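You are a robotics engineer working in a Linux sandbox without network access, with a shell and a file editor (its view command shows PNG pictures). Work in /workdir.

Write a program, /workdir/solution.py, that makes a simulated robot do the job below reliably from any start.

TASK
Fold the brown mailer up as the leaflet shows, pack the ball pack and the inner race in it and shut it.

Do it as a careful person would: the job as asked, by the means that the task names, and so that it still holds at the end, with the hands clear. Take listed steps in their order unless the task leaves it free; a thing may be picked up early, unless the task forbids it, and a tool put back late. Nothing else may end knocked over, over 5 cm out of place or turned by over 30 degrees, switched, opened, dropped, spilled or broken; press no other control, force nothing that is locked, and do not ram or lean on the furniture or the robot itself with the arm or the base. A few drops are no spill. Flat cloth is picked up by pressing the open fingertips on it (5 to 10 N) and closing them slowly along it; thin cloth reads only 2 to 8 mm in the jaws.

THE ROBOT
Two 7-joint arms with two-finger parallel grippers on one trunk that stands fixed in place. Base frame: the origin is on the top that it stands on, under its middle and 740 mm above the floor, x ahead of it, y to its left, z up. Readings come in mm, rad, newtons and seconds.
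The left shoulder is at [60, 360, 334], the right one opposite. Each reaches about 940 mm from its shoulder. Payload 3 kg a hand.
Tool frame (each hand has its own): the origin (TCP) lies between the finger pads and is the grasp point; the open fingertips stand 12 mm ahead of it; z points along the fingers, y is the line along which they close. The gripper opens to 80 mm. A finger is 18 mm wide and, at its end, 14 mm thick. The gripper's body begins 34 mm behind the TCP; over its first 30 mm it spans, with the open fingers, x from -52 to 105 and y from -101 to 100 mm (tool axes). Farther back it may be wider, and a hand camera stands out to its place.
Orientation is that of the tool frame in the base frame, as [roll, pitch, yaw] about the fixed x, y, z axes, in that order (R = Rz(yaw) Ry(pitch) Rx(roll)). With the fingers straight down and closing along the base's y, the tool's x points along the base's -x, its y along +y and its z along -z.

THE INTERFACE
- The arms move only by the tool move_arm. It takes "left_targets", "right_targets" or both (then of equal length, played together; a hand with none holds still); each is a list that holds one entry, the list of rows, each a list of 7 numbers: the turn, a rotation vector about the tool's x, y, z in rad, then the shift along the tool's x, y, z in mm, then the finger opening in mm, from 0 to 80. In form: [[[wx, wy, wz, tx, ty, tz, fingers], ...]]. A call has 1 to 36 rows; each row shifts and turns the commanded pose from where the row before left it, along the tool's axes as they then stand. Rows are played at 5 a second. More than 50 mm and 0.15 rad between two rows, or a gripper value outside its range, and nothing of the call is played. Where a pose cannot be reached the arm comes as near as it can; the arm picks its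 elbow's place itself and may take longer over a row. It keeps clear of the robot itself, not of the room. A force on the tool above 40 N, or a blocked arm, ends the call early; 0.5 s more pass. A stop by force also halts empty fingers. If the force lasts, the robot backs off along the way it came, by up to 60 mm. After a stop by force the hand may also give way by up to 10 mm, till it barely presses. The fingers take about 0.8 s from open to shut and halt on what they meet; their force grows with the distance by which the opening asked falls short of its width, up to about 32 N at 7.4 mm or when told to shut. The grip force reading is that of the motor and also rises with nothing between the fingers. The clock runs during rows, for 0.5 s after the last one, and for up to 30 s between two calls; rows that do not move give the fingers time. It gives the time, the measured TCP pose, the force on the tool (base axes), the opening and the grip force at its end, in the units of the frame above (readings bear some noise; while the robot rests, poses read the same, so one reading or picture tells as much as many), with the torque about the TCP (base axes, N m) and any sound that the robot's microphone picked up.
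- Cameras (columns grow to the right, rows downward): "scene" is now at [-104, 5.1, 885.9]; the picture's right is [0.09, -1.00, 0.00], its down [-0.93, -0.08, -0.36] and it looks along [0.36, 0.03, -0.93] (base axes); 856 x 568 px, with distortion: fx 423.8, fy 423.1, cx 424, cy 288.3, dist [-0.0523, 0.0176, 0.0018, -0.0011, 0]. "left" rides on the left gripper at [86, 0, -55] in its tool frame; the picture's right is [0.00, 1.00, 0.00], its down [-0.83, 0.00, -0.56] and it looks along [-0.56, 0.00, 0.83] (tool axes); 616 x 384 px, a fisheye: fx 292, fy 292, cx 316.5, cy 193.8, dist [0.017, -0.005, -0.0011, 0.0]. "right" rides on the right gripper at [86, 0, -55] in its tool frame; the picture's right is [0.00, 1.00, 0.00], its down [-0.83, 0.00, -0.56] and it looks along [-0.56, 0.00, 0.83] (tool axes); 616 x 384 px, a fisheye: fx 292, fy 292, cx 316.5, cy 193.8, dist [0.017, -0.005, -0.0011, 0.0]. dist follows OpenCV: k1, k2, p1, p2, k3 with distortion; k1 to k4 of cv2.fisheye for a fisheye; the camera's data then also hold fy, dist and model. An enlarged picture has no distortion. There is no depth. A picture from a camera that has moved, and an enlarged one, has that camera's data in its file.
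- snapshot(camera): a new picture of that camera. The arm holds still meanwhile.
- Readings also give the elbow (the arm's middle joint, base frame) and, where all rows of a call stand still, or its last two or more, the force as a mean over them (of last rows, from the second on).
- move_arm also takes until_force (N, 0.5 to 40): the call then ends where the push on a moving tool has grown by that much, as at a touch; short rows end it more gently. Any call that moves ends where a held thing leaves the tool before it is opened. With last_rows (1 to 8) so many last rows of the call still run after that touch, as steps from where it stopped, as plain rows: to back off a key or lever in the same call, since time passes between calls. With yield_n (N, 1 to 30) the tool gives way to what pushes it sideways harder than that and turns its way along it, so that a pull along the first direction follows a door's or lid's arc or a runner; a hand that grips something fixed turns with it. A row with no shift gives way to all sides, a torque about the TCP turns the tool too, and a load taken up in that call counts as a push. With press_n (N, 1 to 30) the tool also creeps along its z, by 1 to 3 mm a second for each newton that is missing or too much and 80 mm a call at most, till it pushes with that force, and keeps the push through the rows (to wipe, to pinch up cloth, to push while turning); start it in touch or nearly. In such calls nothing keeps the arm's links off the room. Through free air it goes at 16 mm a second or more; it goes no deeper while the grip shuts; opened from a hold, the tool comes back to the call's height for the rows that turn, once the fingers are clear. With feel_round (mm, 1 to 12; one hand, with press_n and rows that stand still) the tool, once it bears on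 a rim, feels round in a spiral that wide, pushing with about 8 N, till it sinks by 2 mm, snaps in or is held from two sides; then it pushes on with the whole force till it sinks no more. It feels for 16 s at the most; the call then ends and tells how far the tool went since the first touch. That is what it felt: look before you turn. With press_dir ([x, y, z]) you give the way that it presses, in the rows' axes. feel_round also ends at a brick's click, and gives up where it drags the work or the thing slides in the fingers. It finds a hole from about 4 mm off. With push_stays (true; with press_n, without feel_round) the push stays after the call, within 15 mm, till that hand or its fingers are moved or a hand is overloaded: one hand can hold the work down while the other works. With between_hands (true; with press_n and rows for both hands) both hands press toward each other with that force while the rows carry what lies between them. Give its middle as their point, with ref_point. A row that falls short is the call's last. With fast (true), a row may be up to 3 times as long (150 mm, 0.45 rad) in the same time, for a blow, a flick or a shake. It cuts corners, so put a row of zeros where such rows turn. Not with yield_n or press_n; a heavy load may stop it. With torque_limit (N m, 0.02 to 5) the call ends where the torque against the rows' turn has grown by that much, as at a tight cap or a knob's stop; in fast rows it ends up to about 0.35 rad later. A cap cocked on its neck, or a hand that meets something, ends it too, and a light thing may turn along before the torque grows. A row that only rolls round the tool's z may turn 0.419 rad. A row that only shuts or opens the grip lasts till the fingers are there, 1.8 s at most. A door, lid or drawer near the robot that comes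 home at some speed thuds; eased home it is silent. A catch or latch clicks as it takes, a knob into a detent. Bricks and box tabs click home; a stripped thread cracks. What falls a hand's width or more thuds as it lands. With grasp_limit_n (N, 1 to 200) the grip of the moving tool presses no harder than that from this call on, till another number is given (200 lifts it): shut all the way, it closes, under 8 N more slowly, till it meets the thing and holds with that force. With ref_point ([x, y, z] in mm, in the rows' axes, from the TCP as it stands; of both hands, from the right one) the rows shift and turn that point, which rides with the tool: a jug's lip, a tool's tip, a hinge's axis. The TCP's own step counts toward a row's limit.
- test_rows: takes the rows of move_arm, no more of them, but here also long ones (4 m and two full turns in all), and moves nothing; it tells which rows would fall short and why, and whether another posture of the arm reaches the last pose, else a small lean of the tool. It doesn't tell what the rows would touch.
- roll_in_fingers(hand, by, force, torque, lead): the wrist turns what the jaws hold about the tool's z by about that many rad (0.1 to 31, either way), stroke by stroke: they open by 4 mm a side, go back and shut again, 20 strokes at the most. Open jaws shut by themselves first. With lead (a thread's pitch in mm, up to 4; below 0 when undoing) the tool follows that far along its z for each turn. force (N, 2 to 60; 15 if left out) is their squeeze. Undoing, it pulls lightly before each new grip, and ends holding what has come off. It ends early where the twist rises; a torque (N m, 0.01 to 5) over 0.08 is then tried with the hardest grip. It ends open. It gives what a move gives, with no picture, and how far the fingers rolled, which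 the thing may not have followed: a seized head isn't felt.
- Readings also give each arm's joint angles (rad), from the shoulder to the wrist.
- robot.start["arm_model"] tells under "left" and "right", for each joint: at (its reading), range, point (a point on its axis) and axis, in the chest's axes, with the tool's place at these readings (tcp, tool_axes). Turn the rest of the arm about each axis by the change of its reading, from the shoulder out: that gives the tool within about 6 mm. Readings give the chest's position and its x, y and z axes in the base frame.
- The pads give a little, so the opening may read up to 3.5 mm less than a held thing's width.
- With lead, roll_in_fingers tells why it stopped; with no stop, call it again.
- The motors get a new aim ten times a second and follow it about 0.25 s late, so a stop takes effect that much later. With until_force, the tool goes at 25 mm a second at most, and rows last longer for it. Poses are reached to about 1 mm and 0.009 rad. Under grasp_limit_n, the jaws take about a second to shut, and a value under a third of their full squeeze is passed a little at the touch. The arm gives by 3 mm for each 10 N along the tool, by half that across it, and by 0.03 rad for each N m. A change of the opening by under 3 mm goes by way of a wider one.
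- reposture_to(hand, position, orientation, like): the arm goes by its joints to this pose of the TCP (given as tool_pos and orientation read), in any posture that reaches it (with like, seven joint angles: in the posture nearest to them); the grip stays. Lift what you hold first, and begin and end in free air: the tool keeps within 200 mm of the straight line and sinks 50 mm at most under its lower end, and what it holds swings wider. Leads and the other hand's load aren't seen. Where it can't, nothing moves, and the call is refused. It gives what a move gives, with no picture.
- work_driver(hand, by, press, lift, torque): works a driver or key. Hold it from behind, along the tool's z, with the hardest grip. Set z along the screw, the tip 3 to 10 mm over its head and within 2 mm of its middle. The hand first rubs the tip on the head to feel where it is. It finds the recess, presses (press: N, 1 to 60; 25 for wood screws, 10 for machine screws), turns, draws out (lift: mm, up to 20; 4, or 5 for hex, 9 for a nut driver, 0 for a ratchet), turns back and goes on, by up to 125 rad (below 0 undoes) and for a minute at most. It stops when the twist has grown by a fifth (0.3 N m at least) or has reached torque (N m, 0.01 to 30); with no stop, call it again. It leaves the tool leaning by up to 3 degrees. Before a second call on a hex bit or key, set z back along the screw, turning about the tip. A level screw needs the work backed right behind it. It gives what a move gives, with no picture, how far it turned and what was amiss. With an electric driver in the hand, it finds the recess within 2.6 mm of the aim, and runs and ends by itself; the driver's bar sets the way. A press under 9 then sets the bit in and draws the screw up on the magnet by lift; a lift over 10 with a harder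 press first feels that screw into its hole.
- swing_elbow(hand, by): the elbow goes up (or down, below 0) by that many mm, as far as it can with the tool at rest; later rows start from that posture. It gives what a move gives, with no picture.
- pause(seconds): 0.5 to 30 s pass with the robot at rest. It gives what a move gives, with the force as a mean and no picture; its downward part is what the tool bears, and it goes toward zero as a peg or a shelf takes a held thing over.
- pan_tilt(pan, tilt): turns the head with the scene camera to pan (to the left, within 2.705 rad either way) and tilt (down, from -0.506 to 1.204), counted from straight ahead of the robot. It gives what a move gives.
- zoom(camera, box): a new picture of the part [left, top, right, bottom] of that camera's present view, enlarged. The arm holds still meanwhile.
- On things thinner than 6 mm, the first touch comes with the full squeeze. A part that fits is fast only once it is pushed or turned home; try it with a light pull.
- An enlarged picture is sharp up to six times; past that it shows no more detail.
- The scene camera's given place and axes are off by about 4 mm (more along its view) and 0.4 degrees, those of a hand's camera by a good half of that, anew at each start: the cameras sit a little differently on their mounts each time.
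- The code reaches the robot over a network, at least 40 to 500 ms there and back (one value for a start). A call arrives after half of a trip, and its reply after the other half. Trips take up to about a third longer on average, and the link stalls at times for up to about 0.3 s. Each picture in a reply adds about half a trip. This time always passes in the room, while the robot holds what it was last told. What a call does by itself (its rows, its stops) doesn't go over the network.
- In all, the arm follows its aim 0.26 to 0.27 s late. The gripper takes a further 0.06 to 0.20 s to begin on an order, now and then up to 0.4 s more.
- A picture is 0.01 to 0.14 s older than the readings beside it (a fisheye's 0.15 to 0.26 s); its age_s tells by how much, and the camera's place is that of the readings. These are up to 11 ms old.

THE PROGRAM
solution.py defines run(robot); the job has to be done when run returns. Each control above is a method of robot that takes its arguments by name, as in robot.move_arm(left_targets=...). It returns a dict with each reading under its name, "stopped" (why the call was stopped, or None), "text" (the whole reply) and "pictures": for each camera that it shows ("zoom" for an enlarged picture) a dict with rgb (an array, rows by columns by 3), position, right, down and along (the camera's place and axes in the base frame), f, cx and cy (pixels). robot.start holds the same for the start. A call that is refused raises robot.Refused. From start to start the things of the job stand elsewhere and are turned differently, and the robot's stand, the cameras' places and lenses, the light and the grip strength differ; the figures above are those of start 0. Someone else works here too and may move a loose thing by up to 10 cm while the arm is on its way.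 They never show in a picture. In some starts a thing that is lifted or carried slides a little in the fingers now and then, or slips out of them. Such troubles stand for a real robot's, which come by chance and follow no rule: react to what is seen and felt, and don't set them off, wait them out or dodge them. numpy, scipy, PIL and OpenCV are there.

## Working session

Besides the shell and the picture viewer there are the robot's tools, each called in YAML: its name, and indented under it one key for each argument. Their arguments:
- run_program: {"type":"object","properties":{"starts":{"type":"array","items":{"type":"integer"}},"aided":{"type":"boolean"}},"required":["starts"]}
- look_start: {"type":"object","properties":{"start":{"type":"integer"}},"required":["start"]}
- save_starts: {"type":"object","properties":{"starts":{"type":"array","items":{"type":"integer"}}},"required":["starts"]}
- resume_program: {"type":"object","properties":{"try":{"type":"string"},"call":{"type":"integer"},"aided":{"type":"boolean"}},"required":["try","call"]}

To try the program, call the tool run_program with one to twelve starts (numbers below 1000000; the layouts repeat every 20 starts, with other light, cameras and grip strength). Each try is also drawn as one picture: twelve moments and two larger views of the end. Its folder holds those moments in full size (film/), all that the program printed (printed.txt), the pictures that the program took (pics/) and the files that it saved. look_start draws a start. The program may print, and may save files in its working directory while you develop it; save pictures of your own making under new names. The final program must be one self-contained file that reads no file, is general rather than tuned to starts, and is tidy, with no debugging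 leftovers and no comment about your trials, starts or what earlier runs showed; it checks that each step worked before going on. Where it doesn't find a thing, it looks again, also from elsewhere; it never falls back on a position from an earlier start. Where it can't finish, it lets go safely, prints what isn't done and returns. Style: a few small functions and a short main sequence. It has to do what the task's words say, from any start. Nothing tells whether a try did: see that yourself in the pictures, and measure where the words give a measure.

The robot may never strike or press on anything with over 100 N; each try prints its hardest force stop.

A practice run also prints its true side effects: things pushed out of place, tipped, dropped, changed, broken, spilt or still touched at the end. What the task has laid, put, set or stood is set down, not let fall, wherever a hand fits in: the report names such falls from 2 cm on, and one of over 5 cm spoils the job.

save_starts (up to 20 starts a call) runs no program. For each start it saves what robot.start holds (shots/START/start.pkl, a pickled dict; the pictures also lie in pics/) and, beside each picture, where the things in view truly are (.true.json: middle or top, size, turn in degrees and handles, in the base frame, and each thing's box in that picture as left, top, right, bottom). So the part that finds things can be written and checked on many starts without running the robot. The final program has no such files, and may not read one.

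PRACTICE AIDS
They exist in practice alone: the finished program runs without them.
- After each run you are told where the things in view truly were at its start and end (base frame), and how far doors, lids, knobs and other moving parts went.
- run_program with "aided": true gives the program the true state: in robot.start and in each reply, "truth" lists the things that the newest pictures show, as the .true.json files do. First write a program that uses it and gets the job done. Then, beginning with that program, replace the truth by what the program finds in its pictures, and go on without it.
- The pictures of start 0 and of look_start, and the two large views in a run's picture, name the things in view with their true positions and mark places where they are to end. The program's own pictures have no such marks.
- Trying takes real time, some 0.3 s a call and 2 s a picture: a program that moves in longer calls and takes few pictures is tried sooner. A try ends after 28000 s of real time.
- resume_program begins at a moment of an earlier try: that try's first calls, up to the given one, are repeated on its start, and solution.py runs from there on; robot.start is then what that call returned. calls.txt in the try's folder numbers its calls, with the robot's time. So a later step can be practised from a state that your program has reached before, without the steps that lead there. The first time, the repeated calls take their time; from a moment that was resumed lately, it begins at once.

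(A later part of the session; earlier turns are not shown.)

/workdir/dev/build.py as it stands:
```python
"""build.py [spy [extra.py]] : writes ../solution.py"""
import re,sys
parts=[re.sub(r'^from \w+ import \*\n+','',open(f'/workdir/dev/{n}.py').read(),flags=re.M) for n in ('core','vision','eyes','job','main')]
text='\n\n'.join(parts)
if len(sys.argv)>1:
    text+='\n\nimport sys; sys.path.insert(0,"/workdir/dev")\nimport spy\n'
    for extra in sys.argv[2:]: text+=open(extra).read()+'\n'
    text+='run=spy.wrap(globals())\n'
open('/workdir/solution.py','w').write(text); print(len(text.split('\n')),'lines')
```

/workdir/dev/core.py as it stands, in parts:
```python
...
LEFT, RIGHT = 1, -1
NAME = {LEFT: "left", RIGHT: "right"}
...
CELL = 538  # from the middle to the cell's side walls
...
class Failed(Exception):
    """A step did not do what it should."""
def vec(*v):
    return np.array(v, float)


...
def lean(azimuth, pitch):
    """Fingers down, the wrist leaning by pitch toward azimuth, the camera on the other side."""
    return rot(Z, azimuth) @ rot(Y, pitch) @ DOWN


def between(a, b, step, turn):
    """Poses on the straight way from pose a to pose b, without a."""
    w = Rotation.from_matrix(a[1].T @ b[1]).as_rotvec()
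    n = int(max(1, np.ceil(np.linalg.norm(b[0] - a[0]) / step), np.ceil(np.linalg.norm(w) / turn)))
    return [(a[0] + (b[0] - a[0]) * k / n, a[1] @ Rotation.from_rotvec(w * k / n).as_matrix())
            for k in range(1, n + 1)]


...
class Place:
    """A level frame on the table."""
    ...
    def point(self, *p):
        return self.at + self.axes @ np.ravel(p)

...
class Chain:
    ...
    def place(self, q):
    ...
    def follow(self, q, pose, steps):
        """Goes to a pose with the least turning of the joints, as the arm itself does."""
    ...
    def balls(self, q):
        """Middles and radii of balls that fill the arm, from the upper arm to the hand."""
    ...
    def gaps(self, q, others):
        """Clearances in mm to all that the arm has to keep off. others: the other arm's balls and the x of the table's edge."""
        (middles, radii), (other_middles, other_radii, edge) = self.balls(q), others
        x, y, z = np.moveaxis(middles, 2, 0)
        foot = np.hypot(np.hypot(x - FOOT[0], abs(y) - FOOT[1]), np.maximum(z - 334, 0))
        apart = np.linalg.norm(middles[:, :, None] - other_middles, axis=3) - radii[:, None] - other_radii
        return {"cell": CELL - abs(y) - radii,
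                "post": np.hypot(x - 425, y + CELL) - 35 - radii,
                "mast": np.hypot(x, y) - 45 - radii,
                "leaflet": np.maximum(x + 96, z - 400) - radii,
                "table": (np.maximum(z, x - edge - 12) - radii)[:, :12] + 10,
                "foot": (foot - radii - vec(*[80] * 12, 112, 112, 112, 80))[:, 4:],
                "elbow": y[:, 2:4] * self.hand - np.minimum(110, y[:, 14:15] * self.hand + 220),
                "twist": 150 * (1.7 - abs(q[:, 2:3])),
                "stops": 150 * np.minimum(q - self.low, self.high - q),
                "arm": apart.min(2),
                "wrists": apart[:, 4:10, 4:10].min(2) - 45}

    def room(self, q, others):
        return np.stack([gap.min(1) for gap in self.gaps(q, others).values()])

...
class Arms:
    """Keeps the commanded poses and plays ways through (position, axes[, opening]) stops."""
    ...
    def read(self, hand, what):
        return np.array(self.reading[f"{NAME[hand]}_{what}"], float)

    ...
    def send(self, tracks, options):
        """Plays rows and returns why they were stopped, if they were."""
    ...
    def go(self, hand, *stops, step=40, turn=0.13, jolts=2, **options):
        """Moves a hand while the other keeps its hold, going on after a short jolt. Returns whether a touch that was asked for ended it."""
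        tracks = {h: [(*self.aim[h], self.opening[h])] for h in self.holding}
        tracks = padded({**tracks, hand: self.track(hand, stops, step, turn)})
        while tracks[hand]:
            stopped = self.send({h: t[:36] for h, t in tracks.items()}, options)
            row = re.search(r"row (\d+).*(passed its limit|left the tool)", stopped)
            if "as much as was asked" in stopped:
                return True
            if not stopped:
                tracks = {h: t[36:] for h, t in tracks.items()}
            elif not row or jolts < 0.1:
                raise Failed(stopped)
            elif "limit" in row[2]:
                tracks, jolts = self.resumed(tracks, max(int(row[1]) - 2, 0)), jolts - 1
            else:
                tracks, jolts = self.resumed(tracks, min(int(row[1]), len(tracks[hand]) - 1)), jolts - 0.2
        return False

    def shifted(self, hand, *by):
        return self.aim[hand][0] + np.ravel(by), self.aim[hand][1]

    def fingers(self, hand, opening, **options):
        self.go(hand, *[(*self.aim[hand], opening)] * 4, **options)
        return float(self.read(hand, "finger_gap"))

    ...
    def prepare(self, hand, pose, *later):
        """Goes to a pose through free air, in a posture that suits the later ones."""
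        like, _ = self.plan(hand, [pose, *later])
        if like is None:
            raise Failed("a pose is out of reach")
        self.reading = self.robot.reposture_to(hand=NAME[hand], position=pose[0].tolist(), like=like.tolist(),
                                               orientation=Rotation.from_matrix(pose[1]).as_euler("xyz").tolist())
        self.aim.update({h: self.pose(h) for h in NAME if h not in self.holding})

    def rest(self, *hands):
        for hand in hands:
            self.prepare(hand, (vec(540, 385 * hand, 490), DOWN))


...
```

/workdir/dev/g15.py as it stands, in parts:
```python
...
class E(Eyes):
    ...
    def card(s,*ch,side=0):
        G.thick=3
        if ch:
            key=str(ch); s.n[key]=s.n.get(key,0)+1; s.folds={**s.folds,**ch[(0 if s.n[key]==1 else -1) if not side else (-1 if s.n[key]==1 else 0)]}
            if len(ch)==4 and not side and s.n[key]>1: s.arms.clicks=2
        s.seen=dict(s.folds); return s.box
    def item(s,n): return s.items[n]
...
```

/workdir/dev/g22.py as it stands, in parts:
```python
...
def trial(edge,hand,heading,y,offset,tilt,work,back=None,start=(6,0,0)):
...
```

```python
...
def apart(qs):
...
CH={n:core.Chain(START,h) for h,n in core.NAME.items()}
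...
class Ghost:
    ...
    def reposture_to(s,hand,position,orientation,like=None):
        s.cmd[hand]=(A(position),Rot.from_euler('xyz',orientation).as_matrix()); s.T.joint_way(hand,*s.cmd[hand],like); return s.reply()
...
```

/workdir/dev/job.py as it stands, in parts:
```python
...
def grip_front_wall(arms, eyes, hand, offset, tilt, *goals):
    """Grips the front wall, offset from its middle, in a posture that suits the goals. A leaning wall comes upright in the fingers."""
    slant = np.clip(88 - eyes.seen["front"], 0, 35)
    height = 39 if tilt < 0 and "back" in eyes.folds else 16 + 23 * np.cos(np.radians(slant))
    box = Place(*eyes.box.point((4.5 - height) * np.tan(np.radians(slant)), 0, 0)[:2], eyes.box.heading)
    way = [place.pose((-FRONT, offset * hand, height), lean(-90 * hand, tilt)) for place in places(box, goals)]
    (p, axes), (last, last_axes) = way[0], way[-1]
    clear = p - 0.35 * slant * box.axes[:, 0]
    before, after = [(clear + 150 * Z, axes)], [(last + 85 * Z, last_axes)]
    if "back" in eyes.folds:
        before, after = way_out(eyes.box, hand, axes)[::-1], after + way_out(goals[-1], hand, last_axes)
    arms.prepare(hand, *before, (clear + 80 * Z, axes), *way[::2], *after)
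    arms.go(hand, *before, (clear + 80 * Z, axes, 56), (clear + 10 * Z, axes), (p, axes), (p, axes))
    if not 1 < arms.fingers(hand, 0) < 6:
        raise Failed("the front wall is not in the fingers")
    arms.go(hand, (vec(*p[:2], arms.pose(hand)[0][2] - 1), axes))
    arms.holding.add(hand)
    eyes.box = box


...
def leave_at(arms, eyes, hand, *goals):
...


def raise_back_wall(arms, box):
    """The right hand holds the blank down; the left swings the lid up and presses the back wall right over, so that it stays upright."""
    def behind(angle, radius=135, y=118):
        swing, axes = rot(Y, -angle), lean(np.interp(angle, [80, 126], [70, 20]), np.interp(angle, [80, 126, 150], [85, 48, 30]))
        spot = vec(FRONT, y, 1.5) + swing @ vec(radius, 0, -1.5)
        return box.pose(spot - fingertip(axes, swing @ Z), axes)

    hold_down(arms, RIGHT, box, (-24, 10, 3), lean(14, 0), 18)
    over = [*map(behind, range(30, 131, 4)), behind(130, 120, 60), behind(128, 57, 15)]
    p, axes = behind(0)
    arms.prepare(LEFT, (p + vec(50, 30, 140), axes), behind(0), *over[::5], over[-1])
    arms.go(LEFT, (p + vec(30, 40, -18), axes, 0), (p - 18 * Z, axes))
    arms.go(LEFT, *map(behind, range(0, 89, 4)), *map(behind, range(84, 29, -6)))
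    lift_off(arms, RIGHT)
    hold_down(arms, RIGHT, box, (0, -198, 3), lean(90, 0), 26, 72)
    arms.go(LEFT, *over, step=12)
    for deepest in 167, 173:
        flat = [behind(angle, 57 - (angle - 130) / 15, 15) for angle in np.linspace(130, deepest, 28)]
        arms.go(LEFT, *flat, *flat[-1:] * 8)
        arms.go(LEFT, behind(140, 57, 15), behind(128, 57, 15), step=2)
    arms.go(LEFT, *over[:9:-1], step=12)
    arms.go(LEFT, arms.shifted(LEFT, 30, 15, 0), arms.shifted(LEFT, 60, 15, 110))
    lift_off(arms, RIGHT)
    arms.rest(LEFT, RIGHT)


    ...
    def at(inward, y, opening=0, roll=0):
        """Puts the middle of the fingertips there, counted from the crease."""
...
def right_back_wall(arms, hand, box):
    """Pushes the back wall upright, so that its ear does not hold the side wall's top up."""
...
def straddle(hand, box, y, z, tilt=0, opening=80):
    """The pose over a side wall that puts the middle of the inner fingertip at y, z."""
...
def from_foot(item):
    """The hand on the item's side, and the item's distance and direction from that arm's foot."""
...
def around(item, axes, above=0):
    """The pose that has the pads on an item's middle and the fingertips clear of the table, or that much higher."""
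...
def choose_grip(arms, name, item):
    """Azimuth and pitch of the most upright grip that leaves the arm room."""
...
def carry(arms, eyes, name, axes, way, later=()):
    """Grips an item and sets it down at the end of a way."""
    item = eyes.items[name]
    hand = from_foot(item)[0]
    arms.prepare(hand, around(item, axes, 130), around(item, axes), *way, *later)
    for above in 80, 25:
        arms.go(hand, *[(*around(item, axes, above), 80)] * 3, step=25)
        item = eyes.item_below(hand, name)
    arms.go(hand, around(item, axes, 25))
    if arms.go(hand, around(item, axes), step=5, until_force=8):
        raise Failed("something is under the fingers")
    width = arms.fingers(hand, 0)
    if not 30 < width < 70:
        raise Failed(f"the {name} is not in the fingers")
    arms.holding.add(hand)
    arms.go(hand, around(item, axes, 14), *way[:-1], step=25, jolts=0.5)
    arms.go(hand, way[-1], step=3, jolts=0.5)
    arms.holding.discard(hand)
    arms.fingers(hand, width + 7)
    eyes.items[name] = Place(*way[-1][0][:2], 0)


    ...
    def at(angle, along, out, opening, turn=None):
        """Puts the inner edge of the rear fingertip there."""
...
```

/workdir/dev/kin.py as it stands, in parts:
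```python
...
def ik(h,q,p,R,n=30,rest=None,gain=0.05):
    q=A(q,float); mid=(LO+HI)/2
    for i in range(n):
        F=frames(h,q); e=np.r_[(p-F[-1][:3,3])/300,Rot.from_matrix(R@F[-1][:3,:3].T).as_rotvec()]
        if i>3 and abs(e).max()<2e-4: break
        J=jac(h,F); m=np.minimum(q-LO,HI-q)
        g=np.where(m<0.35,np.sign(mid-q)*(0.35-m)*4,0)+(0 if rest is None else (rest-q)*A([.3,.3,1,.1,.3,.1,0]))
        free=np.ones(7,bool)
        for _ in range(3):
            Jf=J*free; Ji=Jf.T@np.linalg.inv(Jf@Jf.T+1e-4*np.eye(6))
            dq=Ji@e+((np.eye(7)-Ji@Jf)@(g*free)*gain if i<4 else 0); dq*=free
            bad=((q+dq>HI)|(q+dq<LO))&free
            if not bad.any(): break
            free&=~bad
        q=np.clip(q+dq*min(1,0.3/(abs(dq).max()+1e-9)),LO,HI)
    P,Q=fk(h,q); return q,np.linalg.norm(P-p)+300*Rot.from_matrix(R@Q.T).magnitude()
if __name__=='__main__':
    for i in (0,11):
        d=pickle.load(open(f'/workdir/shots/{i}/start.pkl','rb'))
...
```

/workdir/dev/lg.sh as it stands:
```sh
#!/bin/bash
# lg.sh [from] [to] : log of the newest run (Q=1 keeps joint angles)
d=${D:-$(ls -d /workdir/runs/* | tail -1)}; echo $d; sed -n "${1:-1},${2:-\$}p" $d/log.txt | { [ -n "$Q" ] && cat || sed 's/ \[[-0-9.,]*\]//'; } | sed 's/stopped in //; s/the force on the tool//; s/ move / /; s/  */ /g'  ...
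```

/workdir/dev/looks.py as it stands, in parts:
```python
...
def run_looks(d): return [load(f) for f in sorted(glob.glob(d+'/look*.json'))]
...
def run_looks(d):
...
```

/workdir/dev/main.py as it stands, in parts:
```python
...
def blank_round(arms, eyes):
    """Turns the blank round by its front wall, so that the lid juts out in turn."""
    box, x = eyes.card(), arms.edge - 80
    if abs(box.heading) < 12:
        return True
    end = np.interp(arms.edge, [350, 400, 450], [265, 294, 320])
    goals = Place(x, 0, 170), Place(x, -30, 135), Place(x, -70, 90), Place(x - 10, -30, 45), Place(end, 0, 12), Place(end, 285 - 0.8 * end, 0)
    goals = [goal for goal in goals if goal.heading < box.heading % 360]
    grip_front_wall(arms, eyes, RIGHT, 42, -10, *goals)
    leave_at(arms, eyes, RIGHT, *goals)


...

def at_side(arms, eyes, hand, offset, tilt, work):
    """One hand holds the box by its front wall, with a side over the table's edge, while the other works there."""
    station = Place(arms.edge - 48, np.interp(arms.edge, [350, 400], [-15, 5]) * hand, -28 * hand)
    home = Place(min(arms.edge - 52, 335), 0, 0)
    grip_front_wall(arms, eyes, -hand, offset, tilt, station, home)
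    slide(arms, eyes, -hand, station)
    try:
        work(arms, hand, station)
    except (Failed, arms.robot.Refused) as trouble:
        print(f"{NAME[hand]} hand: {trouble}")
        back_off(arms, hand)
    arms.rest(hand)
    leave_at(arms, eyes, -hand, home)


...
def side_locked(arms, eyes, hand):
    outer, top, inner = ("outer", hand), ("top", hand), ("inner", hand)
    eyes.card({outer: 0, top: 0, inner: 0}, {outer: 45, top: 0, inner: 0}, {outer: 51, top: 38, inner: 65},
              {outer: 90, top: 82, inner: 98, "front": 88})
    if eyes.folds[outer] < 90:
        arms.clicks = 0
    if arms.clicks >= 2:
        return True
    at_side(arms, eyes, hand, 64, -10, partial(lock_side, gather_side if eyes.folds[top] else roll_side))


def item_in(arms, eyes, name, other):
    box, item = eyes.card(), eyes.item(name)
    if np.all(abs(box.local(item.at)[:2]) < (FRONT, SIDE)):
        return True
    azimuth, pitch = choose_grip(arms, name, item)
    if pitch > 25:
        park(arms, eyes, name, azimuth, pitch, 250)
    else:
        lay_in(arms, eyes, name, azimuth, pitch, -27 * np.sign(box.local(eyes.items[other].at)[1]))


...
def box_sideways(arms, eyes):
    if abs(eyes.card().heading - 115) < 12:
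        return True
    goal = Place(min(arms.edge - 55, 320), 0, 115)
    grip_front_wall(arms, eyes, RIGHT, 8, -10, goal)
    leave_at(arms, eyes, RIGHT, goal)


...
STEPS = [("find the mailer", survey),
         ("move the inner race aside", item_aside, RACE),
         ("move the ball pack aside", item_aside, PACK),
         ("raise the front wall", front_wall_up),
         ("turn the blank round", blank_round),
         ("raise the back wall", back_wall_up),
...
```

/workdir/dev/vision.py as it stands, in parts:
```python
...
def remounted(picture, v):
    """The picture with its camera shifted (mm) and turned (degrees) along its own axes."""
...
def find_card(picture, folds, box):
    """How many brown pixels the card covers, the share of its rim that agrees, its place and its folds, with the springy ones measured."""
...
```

```bash
cd /workdir/dev; cat > g24.py <<'E'
from g22 import *
def line(ch,q):
    P,A,p,T=ch.place(np.array(q,float)[None]); P,A,p,T=P[0],A[0],p[0],T[0]
    fore=A[4]*np.sign((P[4]-P[3])@A[4]); over=P[6]-135*T[:,2]
    return {'fore':(P[4]-384*fore,P[4]),'wr':(P[4],P[4]+(p-P[4])-((p-P[4])@T[:,2])*T[:,2]),'fl':(p-210*T[:,2],p-103*T[:,2])}
def seg(a,b):
    t=np.linspace(0,1,21)[:,None]; A=a[0]+t*(a[1]-a[0]); B=b[0]+t*(b[1]-b[0]); return np.linalg.norm(A[:,None]-B,axis=2).min()
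def rep(tag,ql,qr):
    a,b=line(CH['left'],ql),line(CH['right'],qr)
    (m,ra),(mo,ro)=CH['left'].balls(np.array([ql])),CH['right'].balls(np.array([qr])); d=np.linalg.norm(m[0][:,None]-mo[0],axis=2)-ra[:,None]-ro
    k=np.unravel_index(d[4:10,4:10].argmin(),(6,6))
    print(tag,' '.join('%s-%s %.0f'%(i,j,seg(a[i],b[j])) for i in a for j in b),'| wr %.0f'%d[4:10,4:10].min(),k[0]+4,k[1]+4)
H=[0.78,0.45,0.59,2.56,1.67,-0.28,-1.48]
rep('057 swung ',[2.58,-0.39,-2.05,2.7,-0.95,0.43,0.92],H)
ch=CH['left']; q=np.array([[0.29,-0.06,0.33,2.82,0.2,0.38,-0.06]]); rep('057 before',q[0],H)
_,_,p,T=ch.place(np.array([[2.58,-0.39,-2.05,2.7,-0.95,0.43,0.92]])); _,_,p0,T0=ch.place(q)
for pose in between((p0[0],T0[0]),(p[0],T[0]),15,0.1):
    q,_=ch.follow(q,pose,5); rep('057 natural',q[0],H)
for edge,hand,y,start in (350,1,-15,(6,0,0)),(350,-1,-15,(6,0,0)),(400,1,5,(6,0,0)),(400,-1,5,(6,0,0)),(350,1,-15,(-23,3,3)):
  for name,move in ('roll',roll_side),('gather',gather_side):
    def work(a,h,b):
        if name=='gather': right_back_wall(a,h,b)
        move(a,h,b); q=a.robot.T.q; rep('%s %d %d %s q5 %.2f'%(name,edge,hand,start,q[NAME[-h]][4]),q['left'],q['right'])
    trial(edge,hand,28,y,64,-10,work,back=48,start=start)
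E
OMP_NUM_THREADS=1 python g24.py; grep -h "grip_front_w:655" ../runs/059_start*/log.txt | awk '{print $6,$7,$8,$9,$10}' | tr '\n' ';' | cut -c1-4500
```

```text
057 swung  fore-fore 293 fore-wr 274 fore-fl 274 wr-fore 249 wr-wr 211 wr-fl 211 fl-fore 249 fl-wr 207 fl-fl 194 | wr 105 8 6
057 before fore-fore 275 fore-wr 272 fore-fl 272 wr-fore 275 wr-wr 271 wr-fl 271 fl-fore 296 fl-wr 260 fl-fl 253 | wr 102 7 6
057 natural fore-fore 268 fore-wr 263 fore-fl 263 wr-fore 268 wr-wr 261 wr-fl 260 fl-fore 287 fl-wr 249 fl-fl 241 | wr 93 7 6
057 natural fore-fore 262 fore-wr 256 fore-fl 256 wr-fore 262 wr-wr 249 wr-fl 249 fl-fore 278 fl-wr 239 fl-fl 229 | wr 86 7 6
057 natural fore-fore 258 fore-wr 250 fore-fl 250 wr-fore 258 wr-wr 237 wr-fl 237 fl-fore 269 fl-wr 229 fl-fl 217 | wr 80 7 6
057 natural fore-fore 254 fore-wr 244 fore-fl 244 wr-fore 252 wr-wr 224 wr-fl 224 fl-fore 259 fl-wr 218 fl-fl 206 | wr 75 7 6
057 natural fore-fore 250 fore-wr 238 fore-fl 239 wr-fore 246 wr-wr 211 wr-fl 211 fl-fore 249 fl-wr 207 fl-fl 194 | wr 70 7 6
roll 350 1 (6, 0, 0) q5 1.33 fore-fore 275 fore-wr 244 fore-fl 244 wr-fore 255 wr-wr 207 wr-fl 207 fl-fore 255 fl-wr 203 fl-fl 190 | wr 110 7 6
gather 350 1 (6, 0, 0) q5 1.33 fore-fore 245 fore-wr 215 fore-fl 215 wr-fore 233 wr-wr 183 wr-fl 183 fl-fore 233 fl-wr 179 fl-fl 166 | wr 81 7 6
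roll 350 -1 (6, 0, 0) q5 1.04 fore-fore 297 fore-wr 274 fore-fl 274 wr-fore 244 wr-wr 207 wr-fl 203 fl-fore 244 fl-wr 207 fl-fl 190 | wr 93 9 6
gather 350 -1 (6, 0, 0) q5 1.04 fore-fore 268 fore-wr 252 fore-fl 251 wr-fore 215 wr-wr 183 wr-fl 179 fl-fore 215 fl-wr 183 fl-fl 166 | wr 63 9 6
roll 400 1 (6, 0, 0) q5 0.83 fore-fore 287 fore-wr 227 fore-fl 226 wr-fore 282 wr-wr 207 wr-fl 207 fl-fore 282 fl-wr 203 fl-fl 190 | wr 108 8 9
gather 400 1 (6, 0, 0) q5 0.83 fore-fore 261 fore-wr 201 fore-fl 201 wr-fore 258 wr-wr 183 wr-fl 183 fl-fore 260 fl-wr 179 fl-fl 166 | wr 82 8 9
roll 400 -1 (6, 0, 0) q5 0.72 fore-fore 297 fore-wr 287 fore-fl 285 wr-fore 232 wr-wr 208 wr-fl 203 fl-fore 232 fl-wr 207 fl-fl 190 | wr 74 9 6
gather 400 -1 (6, 0, 0) q5 0.72 fore-fore 269 fore-wr 262 fore-fl 262 wr-fore 204 wr-wr 183 wr-fl 179 fl-fore 204 fl-wr 183 fl-fl 166 | wr 47 9 6
roll 350 1 (-23, 3, 3) q5 2.14 fore-fore 227 fore-wr 227 fore-fl 251 wr-fore 216 wr-wr 206 wr-fl 207 fl-fore 213 fl-wr 202 fl-fl 190 | wr 40 8 6
gather 350 1 (-23, 3, 3) q5 2.14 fore-fore 191 fore-wr 191 fore-fl 215 wr-fore 188 wr-wr 182 wr-fl 183 fl-fore 194 fl-wr 179 fl-fl 165 | wr 6 7 6
p[419.2,54.0,39.0] F[0,1,8] g2.9 G22 |;p[222.2,22.4,37.7] F[3,0,12]T0.25 g2.7 G22 |;p[268.1,25.8,39.9] F[0,0,10]T0.20 g2.7 G22 |;p[264.3,-62.1,42.1] F[2,0,11]T0.26 g2.6 G22 |;p[271.8,66.3,39.4] F[-1,0,0]T0.24 g2.7 G22 |;p[283.5,8.5,38.4] F[0,1,0]T0.30 g2.7 G22 |;p[271.7,-9.7,41.9] F[-1,0,3] g2.5 G22 |;p[269.7,-6.9,38.9] F[-4,-4,10]T0.20 g2.6 G22 |;p[426.9,19.2,40.4] F[-1,2,7]T0.20 g2.8 G32 |;p[226.9,22.4,39.4] F[2,0,12]T0.27 g2.7 G32 |;p[270.2,19.9,39.3] F[1,-1,10] g2.7 G32 |;p[261.8,-62.7,44.3] F[1,1,13]T0.21 g2.8 G32 |;p[268.0,65.1,39.4] F[1,1,0] g2.7 G32 |;p[268.5,6.7,40.2] F[0,1,0]T0.22 g2.9 G32 |;p[271.3,-5.5,38.9] F[-1,-2,5]T0.36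 g2.6 G31 |;p[270.2,-9.0,38.7] F[-4,-3,8]T0.40 g2.9 G32 |;p[418.5,62.2,36.1] F[0,0,7] g2.7 G27 |;p[223.3,30.2,39.7] F[3,1,11]T0.21 g2.5 G27 |;p[271.0,24.2,41.2] F[2,0,10]T0.26 g2.8 G27 |;p[262.3,-65.4,43.4] F[2,0,11]T0.17 g2.6 G26 |;p[271.1,68.6,39.1] F[0,0,-1] g2.9 G27 |;p[272.4,2.6,38.3] F[0,0,0] g2.8 G27 |;p[272.0,-6.5,38.8] F[0,0,0]T0.30 g2.8 G27 |;p[270.0,-9.4,40.0] F[-1,0,0]T0.26 g2.8 G26 |;p[414.4,14.1,39.8] F[-1,0,11] g2.6 G39 |;p[225.4,30.1,41.0] F[1,0,14]T0.43 g2.5 G39 |;p[268.6,21.8,40.5] F[2,-1,8]T0.45 g2.3 G39 |;p[263.6,-62.7,43.9] F[2,1,10]T0.27 g2.4 G39 |;p[275.7,63.3,37.7] F[0,0,0] g2.5 G39 |;p[273.5,6.8,40.8] F[0,0,0] g2.7 G39 |;p[270.5,-7.7,39.8] F[-1,0,1]T0.37 g2.8 G39 |;p[270.8,-9.4,39.5] F[0,-1,0]T0.28 g2.4 G39 |;p[352.4,-3.6,39.2] F[-2,0,11]T0.19 g2.7 G44 |;p[193.4,43.5,41.6] F[1,0,16]T0.18 g2.3 G43 |;p[230.6,22.5,40.7] F[0,-2,14]T0.60 g2.5 G44 |;p[222.2,-62.5,42.4] F[2,2,3]T0.26 g2.5 G44 stopped;p[221.6,-62.3,42.2] F[0,0,1]T0.17 g2.5 G44 stopped;p[221.3,-63.2,42.2] F[-1,0,1]T0.21 g2.5 G44 stopped;p[212.3,-65.5,42.8] F[0,1,2]T0.21 g2.5 G44 stopped;p[210.5,-65.7,42.8] F[0,0,0] g2.5 G44 stopped;p[210.8,-65.7,42.6] F[1,1,1]T0.17 g2.4 G44 stopped;p[198.7,-64.2,44.0] F[2,2,14]T0.38 g2.4 G44 |;p[270.2,60.3,38.8] F[1,1,1]T0.20 g2.4 G44 hardest;p[228.9,9.5,39.5] F[-5,6,16]T0.53 g2.8 G44 hardest;p[235.2,-6.5,37.0] F[-1,0,1]T0.28 g2.5 G44 hardest;p[234.6,-9.9,38.7] F[1,-1,0] g2.7 G44 hardest;p[398.0,33.0,40.8] F[-2,-1,11]T0.21 g2.9 G35 |;p[223.5,27.9,39.8] F[2,1,12]T0.28 g2.6 G35 |;p[268.8,21.9,38.6] F[0,0,9]T0.17 g2.7 G34 |;p[267.3,-60.8,41.3] F[1,2,12]T0.18 g2.7 G35 |;p[273.4,62.1,40.7] F[0,0,0] g2.6 G35 |;p[271.8,7.1,38.1] F[1,0,0] g2.8 G35 |;p[268.4,-10.2,38.3] F[-2,0,4]T0.46 g2.4 G35 |;p[268.9,-7.4,38.7] F[0,0,1]T0.39 g2.6 G35 |;p[415.2,23.6,38.2] F[-1,1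,10]T0.20 g2.6 G37 |;p[224.4,28.5,38.2] F[1,0,13]T0.50 g2.7 G37 |;p[270.4,21.8,38.3] F[1,0,9] g2.5 G37 |;p[267.0,-65.1,42.5] F[1,1,12] g2.7 G38 |;p[276.0,62.5,38.5] F[0,0,0]T0.21 g2.6 G37 |;p[286.7,11.5,39.7] F[1,1,0]T0.38 g2.4 G37 |;p[277.5,-6.1,41.0] F[-1,0,0] g2.7 G37 |;p[274.5,-10.7,38.8] F[-1,1,0]T0.26 g2.5 G37 |;p[411.2,-17.3,38.9] F[-1,1,9]T0.19 g2.8 G33 |;p[221.2,24.7,40.1] F[1,1,11]T0.15 g2.6 G33 |;p[266.1,22.3,38.8] F[0,-2,9] g2.7 G33 |;p[262.9,-60.8,41.7] F[3,0,9]T0.23 g2.9 G33 |;p[274.5,61.9,36.6] F[0,0,1] g2.7 G33 |;p[302.3,11.0,38.1] F[-1,-1,0]T0.28 g2.6 G32 |;p[273.2,-7.8,38.9] F[0,0,1]T0.31 g2.7 G33 |;p[274.1,-8.8,39.0] F[0,1,0]T0.21 g2.6 G33 |;p[405.4,72.0,39.2] F[0,1,9]T0.19 g2.5 G40 |;p[221.0,27.2,38.9] F[1,-1,14]T0.43 g2.6 G41 |;p[270.7,25.6,39.3] F[2,-1,9] g2.6 G40 |;p[266.7,-64.1,46.6] F[3,1,14]T0.36 g2.5 G40 |;p[276.7,63.2,41.1] F[0,1,0] g2.7 G40 |;p[274.6,7.9,39.1] F[-1,0,1]T0.35 g2.3 G40 |;p[276.5,-8.1,38.5] F[-1,1,1]T0.30 g2.8 G40 |;p[275.3,-9.1,41.3] F[-1,0,3] g2.5 G40 |;p[414.8,64.4,38.6] F[-2,0,12]T0.16 g2.6 G41 |;p[220.8,20.9,40.9] F[1,-1,17]T0.49 g2.6 G40 |;p[270.1,21.3,38.1] F[3,0,10]T0.17 g2.8 G41 |;p[263.3,-61.0,43.7] F[3,0,8]T0.36 g2.7 G41 |;p[273.7,62.8,39.6] F[1,0,0] g2.5 G41 |;p[272.2,9.9,38.7] F[-2,0,1]T0.40 g2.5 G41 |;p[273.4,-10.5,39.7] F[0,1,0]T0.18 g2.6 G41 |;p[273.2,-6.7,39.5] F[0,1,0]T0.27 g2.8 G41 |;
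```

```bash
cd /workdir/dev; n=$(grep -n "== move the ball" ../runs/059_start65/log.txt | cut -d: -f1); D=../runs/059_start65 ./lg.sh $n $((n+30)) | cut -c1-200;  n=$(grep -n "== pack the ball" ../runs/059_start66/log.txt | cut -d: -f1); D=../runs/059_start66 ./lg.sh $n $((n+36)) | sed 's/|.*//' | cut -c1-200
```

```text
../runs/059_start65
== the ball pack aside
34 0 zoom scene:508 look011 | @198,-24,2 y118 t0
 ITEM ball pack [224.5 319.6] -87 err [-0.5 0.6] 93.0
35 59 repo carry:832 l p[227.7,320.0,151.3] F[0,0,0] g80.1 | @198,-24,2 y118 t0
36 60 carry:834 l p[228.1,320.1,101.4] F[-1,1,0] g80.1 | @198,-24,2 y118 t0
38 0 snap from_hand:513 look012 | @198,-24,2 y118 t0
 ITEM ball pack [227.2 317.9] -87 err [ 2.2 -1.1] 93.0
39 63 carry:834 l p[230.5,318.5,46.3] F[-1,0,-1] g80.1 | @198,-24,2 y118 t0
41 0 snap from_hand:513 look013 | @198,-24,2 y118 t0
 ITEM ball pack [227.1 317.9] -87 err [ 2.1 -1.1] 93.0
42 66 carry:836 l p[230.6,317.7,46.4] F[0,0,0] g80.1 | @198,-24,2 y118 t0
43 67 carry:837 l p[230.9,316.6,22.4] F[-1,0,0] g80.1 | @198,-24,2 y118 t0
44 69 carry:839 l p[231.0,316.6,22.5] F[0,0,0] g53.2 G44 | @198,-24,2 y118 t0
45 72 carry:843 l p[310.1,343.7,34.6] F[0,0,-1] g51.9 | @198,-24,2 y118 t0
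46 73 carry:844 l p[311.9,343.7,34.3] F[0,0,1] g0.0 row 3 (left hand): passed its limit at 40 | @198,-24,2 y118 t0
 PRINT the ball pack aside: what a hand held has slipped out
47 75 repo withdraw:937 r p[539.3,-385.1,490.2] F[-1,0,1] g80.2 | @198,-24,2 y118 t0
48 78 let_go:672 l p[310.7,343.7,35.1] F[0,-1,0] g70.5 | @198,-24,2 y118 t0
49 79 back_off:924 l p[357.8,341.0,180.2] F[-1,0,0] g70.5 | @198,-24,2 y118 t0
50 81 repo withdraw:937 l p[539.8,385.1,490.1] F[0,0,-1] g70.5 | @198,-24,2 y118 t0
51 0 zoom scene:508 look014 | @198,-24,2 y118 t0
 ITEM ball pack [300.5 334.7] -93 err [-0.5 0.7] 87.0
== raise the front wall
52 0 zoom scene:508 look015 | @198,-24,2 y118 t0
 CARD [196.8 -25.5] -151.5 err [-1.2 -1.5 0.5] share 0.00 
53 87 repo nudge:579 r p[220.4,97.0,145.9] F[0,0,0] g80.2 | @198,-24,2 y118 t0
54 89 nudge:580 r p[49.2,97.3,18.0] F[1,1,-1] g0.0 G31 | @198,-24,2 y118 t0
55 96 nudge:583 r p[240.3,127.4,18.2] F[-1,1,6] g0.0 G30 | @276,-45,2 y91 t0
56 98 nudge:585 r p[298.8,36.4,208.2] F[0,0,-1] g0.0 G30 | @276,-46,2 y91 t0
57 100 repo nudge:586 r p[540.3,-386.3,490.5] F[1,0,-1] g0.0 | @276,-46,2 y91 t0
58 0 zoom scene:508 look016 | @276,-46,2 y91 t0
../runs/059_start66
== pack the ball pack
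231 0 zoom scene:508 look037 
 CARD [336.9 0.2] 1.0 err [-0.1 0.2 -0. ] share 0.00 front73 back91 lbe84 rbe84 lfe84 rfe84 lou90 lto82 lin98 rou90 rto82 rin98
232 0 zoom scene:508 look038 
 ITEM ball pack [302.5 393.4] 76 err [-0.5 0.4] -104.0
233 606 repo carry:832 l p[304.6,392.6,152.1] F[0,0,1] g69.8 
234 608 carry:834 l p[303.7,392.8,102.4] F[0,1,1] g79.7 
236 0 snap from_hand:513 look039 
 ITEM ball pack [303. 390.5] 76 err [ 0. -2.5] -104.0
237 612 carry:834 l p[304.8,391.0,47.0] F[0,0,0] g79.7 
239 0 snap from_hand:513 look040 
 ITEM ball pack [302.4 390.9] 76 err [-0.6 -2.1] -104.0
240 614 carry:836 l p[303.7,390.9,47.0] F[1,0,0] g79.7 
241 616 carry:837 l p[304.6,390.6,22.3] F[0,0,0] g79.7 
242 618 carry:839 l p[304.6,390.6,22.4] F[-1,0,0] g54.4 G35 
243 621 carry:843 l p[341.5,201.1,49.1] F[0,0,0] g0.0 G27 row 11 (left hand): the held thing left the tool; the commanded 
 PRINT pack the ball pack: what a hand held has slipped out
244 623 repo withdraw:937 r p[540.5,-385.1,490.4] F[0,0,1] g51.4 
245 625 let_go:672 l p[341.2,203.4,49.0] F[-1,1,0] g70.2 
246 626 back_off:924 l p[352.8,203.9,183.3] F[-1,0,0] g70.2 
247 629 repo withdraw:937 l p[539.7,385.4,489.5] F[0,0,0] g70.2 
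248 0 zoom scene:508 look041 
 CARD [336.9 0.2] 0.9 err [-0.1 0.2 -0.1] share 0.00 front72 back91 lbe84 rbe84 lfe84 rfe84 lou90 lto82 lin98 rou90 rto82 rin98
249 0 zoom scene:508 look042 
 ITEM ball pack [318.5 305. ] -95 err [-0.5 1. ] -95.0
250 637 repo carry:832 l p[320.5,304.6,152.0] F[0,1,0] g70.2 
251 638 carry:834 l p[319.5,304.2,101.6] F[0,-1,-1] g80.2 
253 0 snap from_hand:513 look043 
 ITEM ball pack [318.3 302.1] -95 err [-0.7 -1.9] -95.0
254 642 carry:834 l p[320.5,301.3,47.8] F[0,0,0] g80.2 
256 0 snap from_hand:513 look044 
 ITEM ball pack [318. 302.2] -95 err [-1. -1.8] -95.0
257 645 carry:836 l p[320.2,301.5,47.0] F[1,0,0] g80.2 
258 646 carry:837 l p[320.3,301.4,22.4] F[0,0,0] g80.2 
259 648 carry:839 l p[320.3,301.3,22.5] F[0,0,0] g54.4 G35 
260 653 carry:843 l p[322.5,24.0,47.4] F[-1,0,-1] g54.4 G35 
261 654 carry:844 l p[322.8,26.1,37.1] F[0,1,0] g54.4 G35 
```

```bash
cd /workdir/runs; for f in 04[6-9]*/log.txt 05*/log.txt; do grep -E "(carry|lay_in|park|pack|pick|take)[a-z_]*:.*(left the tool|g0\.[0-9] )" $f | sed 's/|.*//' | cut -c1-130 | sed "s|^|${f:0:11} |"; done; grep -h -A12 "slipped out" 05[0-5]*/log.txt | grep ITEM | head
```

```text
050_start21 177 392 move carry:258 r p[318.0,-225.7,46.7] F[0,1,0] g0.0  stopped in row 9 (right hand): the held thing left the tool; the comm
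050_start21 178 398 move carry:258 r p[311.1,-27.5,46.9] F[0,0,-1] g0.0   
050_start21 179 400 move carry:259 r p[310.2,-28.4,36.5] F[1,-1,0] g0.0   
051_start41 188 386 move carry:283 r p[346.6,-361.1,20.1] F[0,-2,1] g0.1   
059_start65 46 73 move carry:844 l p[311.9,343.7,34.3] F[0,0,1] g0.0  stopped in row 3 (left hand): the force on the tool passed its limit at 
059_start66 243 621 move carry:843 l p[341.5,201.1,49.1] F[0,0,0] g0.0  G27 stopped in row 11 (left hand): the held thing left the tool; the c
```

```bash
cd /workdir/dev; cat > steps.py <<'E'
import glob,sys,re
for d in sorted(glob.glob('/workdir/runs/%s_start*'%sys.argv[1])):
    S=re.split(r'\n?== ',open(d+'/log.txt').read())[1:]
    print(d[-7:],' '.join('%d'%(s.count('CARD')+(s.count('ITEM') if 'aside' in s[:30] else 0)) for s in S),'| clicks',[s.count('click') for s in S if s.startswith('lock')],'| end',re.findall(r'\| (.*@.*)',S[-1])[-6][:130])
E
python steps.py 059
cat > v9.py <<'E'
from looks import *
from eyes import *
import sys
for d in sorted(glob.glob('/workdir/runs/%s_start*'%sys.argv[1]))[int(sys.argv[2])::2]:
    out=[]
    for p in run_looks(d):
        if 'ears_in' in p['tag'] and p['camera']!='scene':
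            hand=1 if p['camera']=='left' else -1
            q=remounted(p,np.array(p['state']['mounts'].get(p['camera'],[0]*6),float)); folds=eval(p['state']['folds']); box=Place(*p['state']['box'])
            f=[find_card(q,{**folds,('front ear',hand):a,('back ear',hand):b},box)[:2] for a in (84,0) for b in (84,-35)]
            top=max(x[0] for x in f); out.append('%s %s %.2f'%(p['camera'][0],[int(x[0]-top) for x in f],max(f)[1]))
    print(d[-7:],' ; '.join(out),flush=True)
E
(OMP_NUM_THREADS=1 python v9.py 059 0 > /tmp/a.txt &  OMP_NUM_THREADS=1 python v9.py 059 1 > /tmp/b.txt; wait); cat /tmp/a.txt /tmp/b.txt
```

```text
start60 1 4 1 5 2 2 3 3 2 2 2 3 2 2 2 1 2 | clicks [2, 2] | end F84 T88 L91 lfe90 rfe90 lw93 rw94 lt89 rt85 li90 ri94 lo90 @310,21,2 y25 t0
start61 1 4 1 4 2 2 3 3 2 2 2 3 2 2 2 1 2 | clicks [2, 2] | end F83 T88 L91 lfe90 rfe90 rw94 lw91 lt81 rt81 li98 ri98 lo90 @312,20,2 y26 t0
start62 1 4 4 4 2 2 3 3 2 2 2 2 2 2 2 1 2 | clicks [2, 2] | end F84 T88 L91 lfe90 rfe90 rw92 lw91 lt82 rt90 li98 ri89 lo90 @304,22,2 y26 t0
start63 1 4 4 4 2 2 3 3 2 2 2 2 2 2 2 1 2 | clicks [2, 2] | end F83 T88 L91 rfe90 rw95 lfe90 rt82 lw95 ri97 lt82 li98 ro90 @306,22,2 y25 t0
start65 1 4 4 3 2 2 3 3 4 2 2 2 2 2 2 1 2 | clicks [2, 2] | end F83 T88 L91 lfe90 rfe90 lw95 lt83 rw93 rt83 li96 ri96 lo90 @282,10,2 y26 t0
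start66 1 1 1 3 2 2 3 3 2 2 3 3 2 2 2 1 2 | clicks [2, 2] | end F83 T88 L91 rfe90 lfe90 rw91 rt80 lw92 lt81 ri99 li99 ro90 @307,18,2 y26 t0
start67 1 4 1 5 2 2 3 3 2 2 2 3 2 2 2 1 2 | clicks [2, 2] | end F84 T88 L91 rfe90 lfe90 rw98 rt84 lw90 lt82 ri95 li97 ro90 @308,25,2 y26 t0
start69 1 1 1 4 2 2 3 3 2 2 3 3 2 2 2 1 2 | clicks [2, 2] | end F84 T88 L91 rfe90 lfe90 lw93 rw92 rt88 lt82 ri92 li98 ro90 @310,23,2 y25 t0
start71 1 1 1 3 2 2 3 3 2 2 3 2 2 2 2 1 2 | clicks [2, 2] | end F84 T88 L91 rfe90 rw94 lfe90 rt87 lw95 ri92 lt82 li98 ro90 @307,21,2 y26 t0
start77 1 4 1 4 2 2 3 3 2 2 2 3 2 2 2 1 2 | clicks [2, 2] | end F83 T88 L91 lfe90 rfe90 lw92 lt81 rw90 rt82 li98 ri98 lo90 @309,18,2 y26 t0
start60 l [-2747, -1525, -1714, 0] 0.96 ; l [0, -1002, -1138, -2142] 0.96 ; r [-1928, -1175, -739, 0] 0.97 ; r [0, -1048, -1164, -2162] 0.96
start62 l [-1410, -1342, -42, 0] 0.82 ; l [0, -1014, -1152, -2123] 0.97 ; r [-1983, -1193, -793, 0] 0.96 ; r [0, -1009, -1108, -2110] 0.93
start65 l [-1567, -1709, 0, -161] 0.78 ; l [0, -881, -1242, -2106] 0.95 ; r [-1910, -1177, -762, 0] 0.97 ; r [0, -859, -1167, -2037] 0.95
start67 l [-1697, 0, -372, -438] 0.87 ; l [0, -1008, -1114, -2125] 0.95 ; r [-1954, -1197, -756, 0] 0.98 ; r [0, -1076, -1199, -2220] 0.95
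start71 l [-3265, -3188, -1873, 0] 0.94 ; l [0, -1193, -1115, -2141] 0.94 ; r [-1933, -1172, -727, 0] 0.98 ; r [0, -1096, -1187, -2210] 0.94
start61 l [-1724, 0, -197, -155] 0.86 ; l [0, -1084, -1139, -2157] 0.96 ; r [-1969, -1188, -773, 0] 0.97 ; r [0, -993, -1179, -2151] 0.95
start63 l [-3348, -1562, -1777, 0] 0.93 ; l [0, -1018, -1121, -2142] 0.94 ; r [-1947, -1201, -743, 0] 0.99 ; r [0, -984, -1184, -2147] 0.93
start66 l [-1780, -1412, -363, 0] 0.94 ; l [0, -1006, -1154, -2095] 0.96 ; r [-1930, -1148, -772, 0] 0.98 ; r [0, -1071, -1157, -2150] 0.96
start69 l [-1742, -1407, -1754, 0] 0.96 ; l [0, -1113, -1066, -2054] 0.96 ; r [-1891, -1169, -713, 0] 0.97 ; r [0, -975, -1108, -2094] 0.93
start77 l [-1655, -1523, -127, 0] 0.75 ; l [0, -1096, -1194, -2218] 0.97 ; r [-1953, -1180, -761, 0] 0.95 ; r [0, -1067, -1188, -2180] 0.96
```

```bash
cd /workdir/dev; cp job.py job_v7.py; cp core.py core_v7.py; cp main.py main_v7.py; python - <<'E'
def sub(f,a,b):
    s=open(f).read(); assert s.count(a)==1,(f,a,s.count(a)); open(f,'w').write(s.replace(a,b))
sub('core.py','"wrists": apart[:, 4:10, 4:10].min(2) - 45}','"forearms": apart[:, 4:8, 4:8].min(2) - 55}')
sub('core.py','''    def room(self, q, others):''','''    def free_rows(self, q, poses):
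        """Through how many of the poses the arm can go before it meets a wall of the cell."""
        for count, pose in enumerate(poses):
            q, _ = self.follow(q, pose, 3)
            middles, radii = self.balls(q)
            if np.max(abs(middles[..., 1]) + radii) > CELL:
                return count
        return len(poses)

    def room(self, q, others):''')
sub('core.py','''            stopped = self.send({h: t[:36] for h, t in tracks.items()}, options)
''','''            count = self.chain[hand].free_rows(self.read(hand, "joint angles")[None], tracks[hand][:36])
            if not count:
                raise Failed("the arm is too near the wall")
            stopped = self.send({h: t[:count] for h, t in tracks.items()}, options)
''')
sub('core.py','tracks = {h: t[36:] for h, t in tracks.items()}','tracks = {h: t[count:] for h, t in tracks.items()}')
sub('core.py','''        self.reading = self.robot.reposture_to(hand=NAME[hand], position=pose[0].tolist(), like=like.tolist(),
                                               orientation=Rotation.from_matrix(pose[1]).as_euler("xyz").tolist())
        self.aim.update({h: self.pose(h) for h in NAME if h not in self.holding})
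''','''        for _ in range(3):
            self.reading = self.robot.reposture_to(hand=NAME[hand], position=pose[0].tolist(), like=like.tolist(),
                                                   orientation=Rotation.from_matrix(pose[1]).as_euler("xyz").tolist())
            stopped = self.reading["stopped"] or ""
            self.aim.update({h: self.pose(h) for h in NAME if stopped or h not in self.holding})
            if f"({NAME[-hand]} hand)" not in stopped:
                break
        if stopped:
            raise Failed(stopped)
''')
sub('job.py','''(clear + 10 * Z, axes), (p, axes), (p, axes))
    if not 1 < arms.fingers(hand, 0) < 6:
        raise Failed("the front wall is not in the fingers")''','''(clear + 10 * Z, axes), (p, axes), (p, axes))
    arms.go(hand, (p, axes, 26), (p + slant / 7.1 * Z, axes, 0), step=1)
    if not 1 < arms.fingers(hand, 0) < 6:
        raise Failed("the front wall is not in the fingers")''')
sub('job.py','''def raise_back_wall(''','''def move_box(arms, eyes, hand, offset, tilt, *goals):
    grip_front_wall(arms, eyes, hand, offset, tilt, *goals)
    leave_at(arms, eyes, hand, *goals)


def raise_back_wall(''')
sub('main.py','''    goals = [goal for goal in goals if goal.heading < box.heading % 360]
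    grip_front_wall(arms, eyes, RIGHT, 42, -10, *goals)
    leave_at(arms, eyes, RIGHT, *goals)
''','''    move_box(arms, eyes, RIGHT, 42, -10, *[goal for goal in goals if goal.heading < box.heading % 360])
''')
sub('main.py','''    goal = Place(min(arms.edge - 55, 320), 0, 115)
    grip_front_wall(arms, eyes, RIGHT, 8, -10, goal)
    leave_at(arms, eyes, RIGHT, goal)
''','''    move_box(arms, eyes, RIGHT, 8, -10, Place(min(arms.edge - 55, 320), 0, 115))
''')
sub('main.py','''def at_side(''','''def home(arms, y=0):
    """Where the box is left between the steps."""
    return Place(min(arms.edge - 52, 335), y, 0)


def astray(box, goal):
    return np.linalg.norm(box.at - goal.point(5, 0, 0)) > 15 or abs(box.heading - goal.heading) > 8


def at_side(''')
sub('main.py','''    home = Place(min(arms.edge - 52, 335), 0, 0)
    grip_front_wall(arms, eyes, -hand, offset, tilt, station, home)
''','''    grip_front_wall(arms, eyes, -hand, offset, tilt, station, home(arms))
''')
sub('main.py','''    leave_at(arms, eyes, -hand, home)
''','''    leave_at(arms, eyes, -hand, home(arms))
''')
sub('main.py','''    at_side(arms, eyes, hand, 64, -10, partial(lock_side, gather_side if eyes.folds[top] else roll_side))
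''','''    if astray(eyes.box, home(arms)):
        move_box(arms, eyes, -hand, 25, 10, home(arms))
    else:
        at_side(arms, eyes, hand, 64, -10, partial(lock_side, gather_side if eyes.folds[top] else roll_side))
''')
sub('main.py','''    azimuth, pitch = choose_grip(arms, name, item)
    if pitch > 25:
''','''    hand = from_foot(item)[0]
    clear_of_item = home(arms, -hand * np.clip(230 - abs(item.at[1]), 0, 130))
    if astray(box, clear_of_item):
        return move_box(arms, eyes, hand, 25, 10, clear_of_item)
    azimuth, pitch = choose_grip(arms, name, item)
    if pitch > 25:
''')
E
grep -h "CARD" ../runs/059_start6[0-3]/log.txt | grep lbe84.rbe84 | awk '{print $2,$3,$4,$5}' | sed 's/err//' | sort | uniq | tr '\n' ';' | cut -c1-1800
(OMP_NUM_THREADS=1 python g15.py 350 > /tmp/a.txt 2>&1 & OMP_NUM_THREADS=1 python g15.py 400 > /tmp/b.txt 2>&1; wait); cat /tmp/a.txt /tmp/b.txt
```

```text
[302.6 30. ] 115.3;[304.7 31. ] 114.9;[305.4 19.7] 115.4 ;[308.4 21.1] 114.7 ;[309.1 21.9] 114.7 ;[310.9 17.5] 115.1 ;[311.9 24.6] 114.9 ;[312.6 17.3] 115.7 ;[316.5 -0.6] 114.9 ;[316.5 -0.7] 114.9 ;[318.8 0.5] 114.8 ;[318.8 0.6] 114.8 ;[318.9 0.9] 114.4 ;[321.8 -0.2] 114.7 ;[334.9 2.9] 0.3 ;[335. 2.9] 0.3 ;[335.1 -0.7] 0.0 ;[335.2 1.7] 0.1 ;[335.2 1.8] 0.1 ;[335.4 1.2] -0.1 ;[335.4 1.3] -0.1 ;[335.7 0.1] 0.3 ;[335.8 0.1] 0.4 ;[335.8 0.2] 0.4 ;[335.8 0.3] 0.4 ;[335.9 -1.8] 0.0 ;[335.9 0.1] 0.4 ;[336. -1.8] 0.0 ;[336. -3.1] -0.1 ;[336.1 -3.1] -0.2 ;[336.1 -4.6] -0.0 ;[336.1 1.5] -0.2 ;[336.2 -4.6] -0.0 ;[336.6 0.8] -0.2 ;[336.8 0.2] -0.5 ;[336.8 0.3] -0.5 ;[336.8 0.8] -0.2 ;[337. -1.6] 0.1 ;[337. 0.3] -0.3 ;[337. 0.4] -0.3 ;[337.2 -1.5] 0.1 ;[337.2 -1.6] 0.1 ;[337.3 0.6] 0.0 ;[337.3 0.7] -0.0 ;[337.4 -1.8] 0.0 ;[337.5 -1.8] 0.0 ;[337.7 1.3] -0.1 ;[337.8 -0.1] 0.2 ;[337.8 -0.2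] 0.2 ;[337.8 -0.3] 0.2 ;[337.8 1.3] -0.1 ;[337.9 -0.4] 0.2 ;[343.7 -1.4] -1.1 ;[343.7 0.9] -0.8 ;[343.8 -1. ] -1.2;[343.8 0.1] -1.2 ;[343.9 -0.9] -1.1 ;[344. 2.1] -0.9 ;[344.7 -1.5] -2.0 ;[345. -1.2] -2.1 ;[345.4 -8.7] -6.1 ;[345.5 -8.6] -6.1 ;[345.5 -8.7] -6.1 ;
inner race [ 224. -289.    0.] [23. 40.]
ball pack [225. 319.   0.] [ 1. 40.]
inner race [ 313. -345.    0.] [ 3. 25.]
ball pack [313. 345.   0.] [-3. 25.]
The mailer is folded, packed and shut.
{'l stops': (5, 'carry:284'), 'r mast': (2, 'slide:101'), 'l cell': (13, 'raise_back:134'), 'r stops': (3, 'carry:284')}
inner race [ 224. -289.    0.] [23. 40.]
ball pack [225. 319.   0.] [ 1. 40.]
inner race [ 348. -345.    0.] [ 3. 12.]
ball pack [348. 345.   0.] [-3. 12.]
The mailer is folded, packed and shut.
{'l stops': (11, 'carry:275'), 'r stops': (7, 'hold_down:28')}
```

```bash
cd /workdir/dev; cat > x4.py <<'E'
_done=set()
def once(k):
    if k in _done: return False
    _done.add(k); spy.log('  FAULT',k); return True
_seat=seat_side
def seat_side(arms,hand,box):
    if hand==LEFT and once('skip seat'): return arms.go(hand,straddle(hand,box,62,130,0,80),straddle(hand,box,180,210,0,40))
    if hand==RIGHT and once('fail seat'): raise Failed('made up')
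    _seat(arms,hand,box)
_lay=lay_in
def lay_in(arms,eyes,name,azimuth,pitch,y):
    if once('near '+name):
        hand=from_foot(eyes.items[name])[0]; goal=Place(eyes.box.at[0],hand*(150 if hand>0 else 185),0); ax=lean(90*hand,10) if hand>0 else lean(90*hand,10)
        ax=lean(-90*hand,-10)
        carry(arms,eyes,name,lean(azimuth,pitch),[around(Place(goal.at[0],hand*260,0),lean(-45*hand,0),14),around(goal,lean(-80*hand,0),60),around(goal,lean(-80*hand,0),0.5)] if 0 else [around(Place(goal.at[0],hand*215,0),lean(0,8),14),around(Place(goal.at[0],hand*215,0),lean(0,8),0.5)])
        arms.go(hand,(*arms.aim[hand],80),arms.shifted(hand,0,0,0),arms.shifted(hand,0,0,0),arms.shifted(hand,0,0,70))
        p=arms.aim[hand][0]; ax=lean(0,8)
        arms.go(hand,(vec(p[0],hand*280,90),ax,0),(vec(p[0],hand*280,20),ax)); arms.go(hand,(vec(p[0],hand*203,20),ax),step=6); arms.go(hand,arms.shifted(hand,0,20*hand,0),arms.shifted(hand,0,60*hand,150))
        return arms.rest(hand)
    _lay(arms,eyes,name,azimuth,pitch,y)
_go=Arms.go
def go(s,hand,*stops,**k):
    import traceback
    names=[x.name for x in traceback.extract_stack()]
    if 'shut_lid' in names and len(stops)==35 and once('lid'): raise Failed('made up')
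    if 'fold_wing' in names and len(stops)==7 and once('wing'): raise Failed('made up')
    return _go(s,hand,*stops,**k)
Arms.go=go
def shove(arms,eyes):
    eyes.card(); move_box(arms,eyes,LEFT,25,10,Place(home(arms).at[0]-30,20,12)); return True
STEPS.insert(8,('shove',shove))
E
python build.py spy x4.py
```

```text
1172 lines
```

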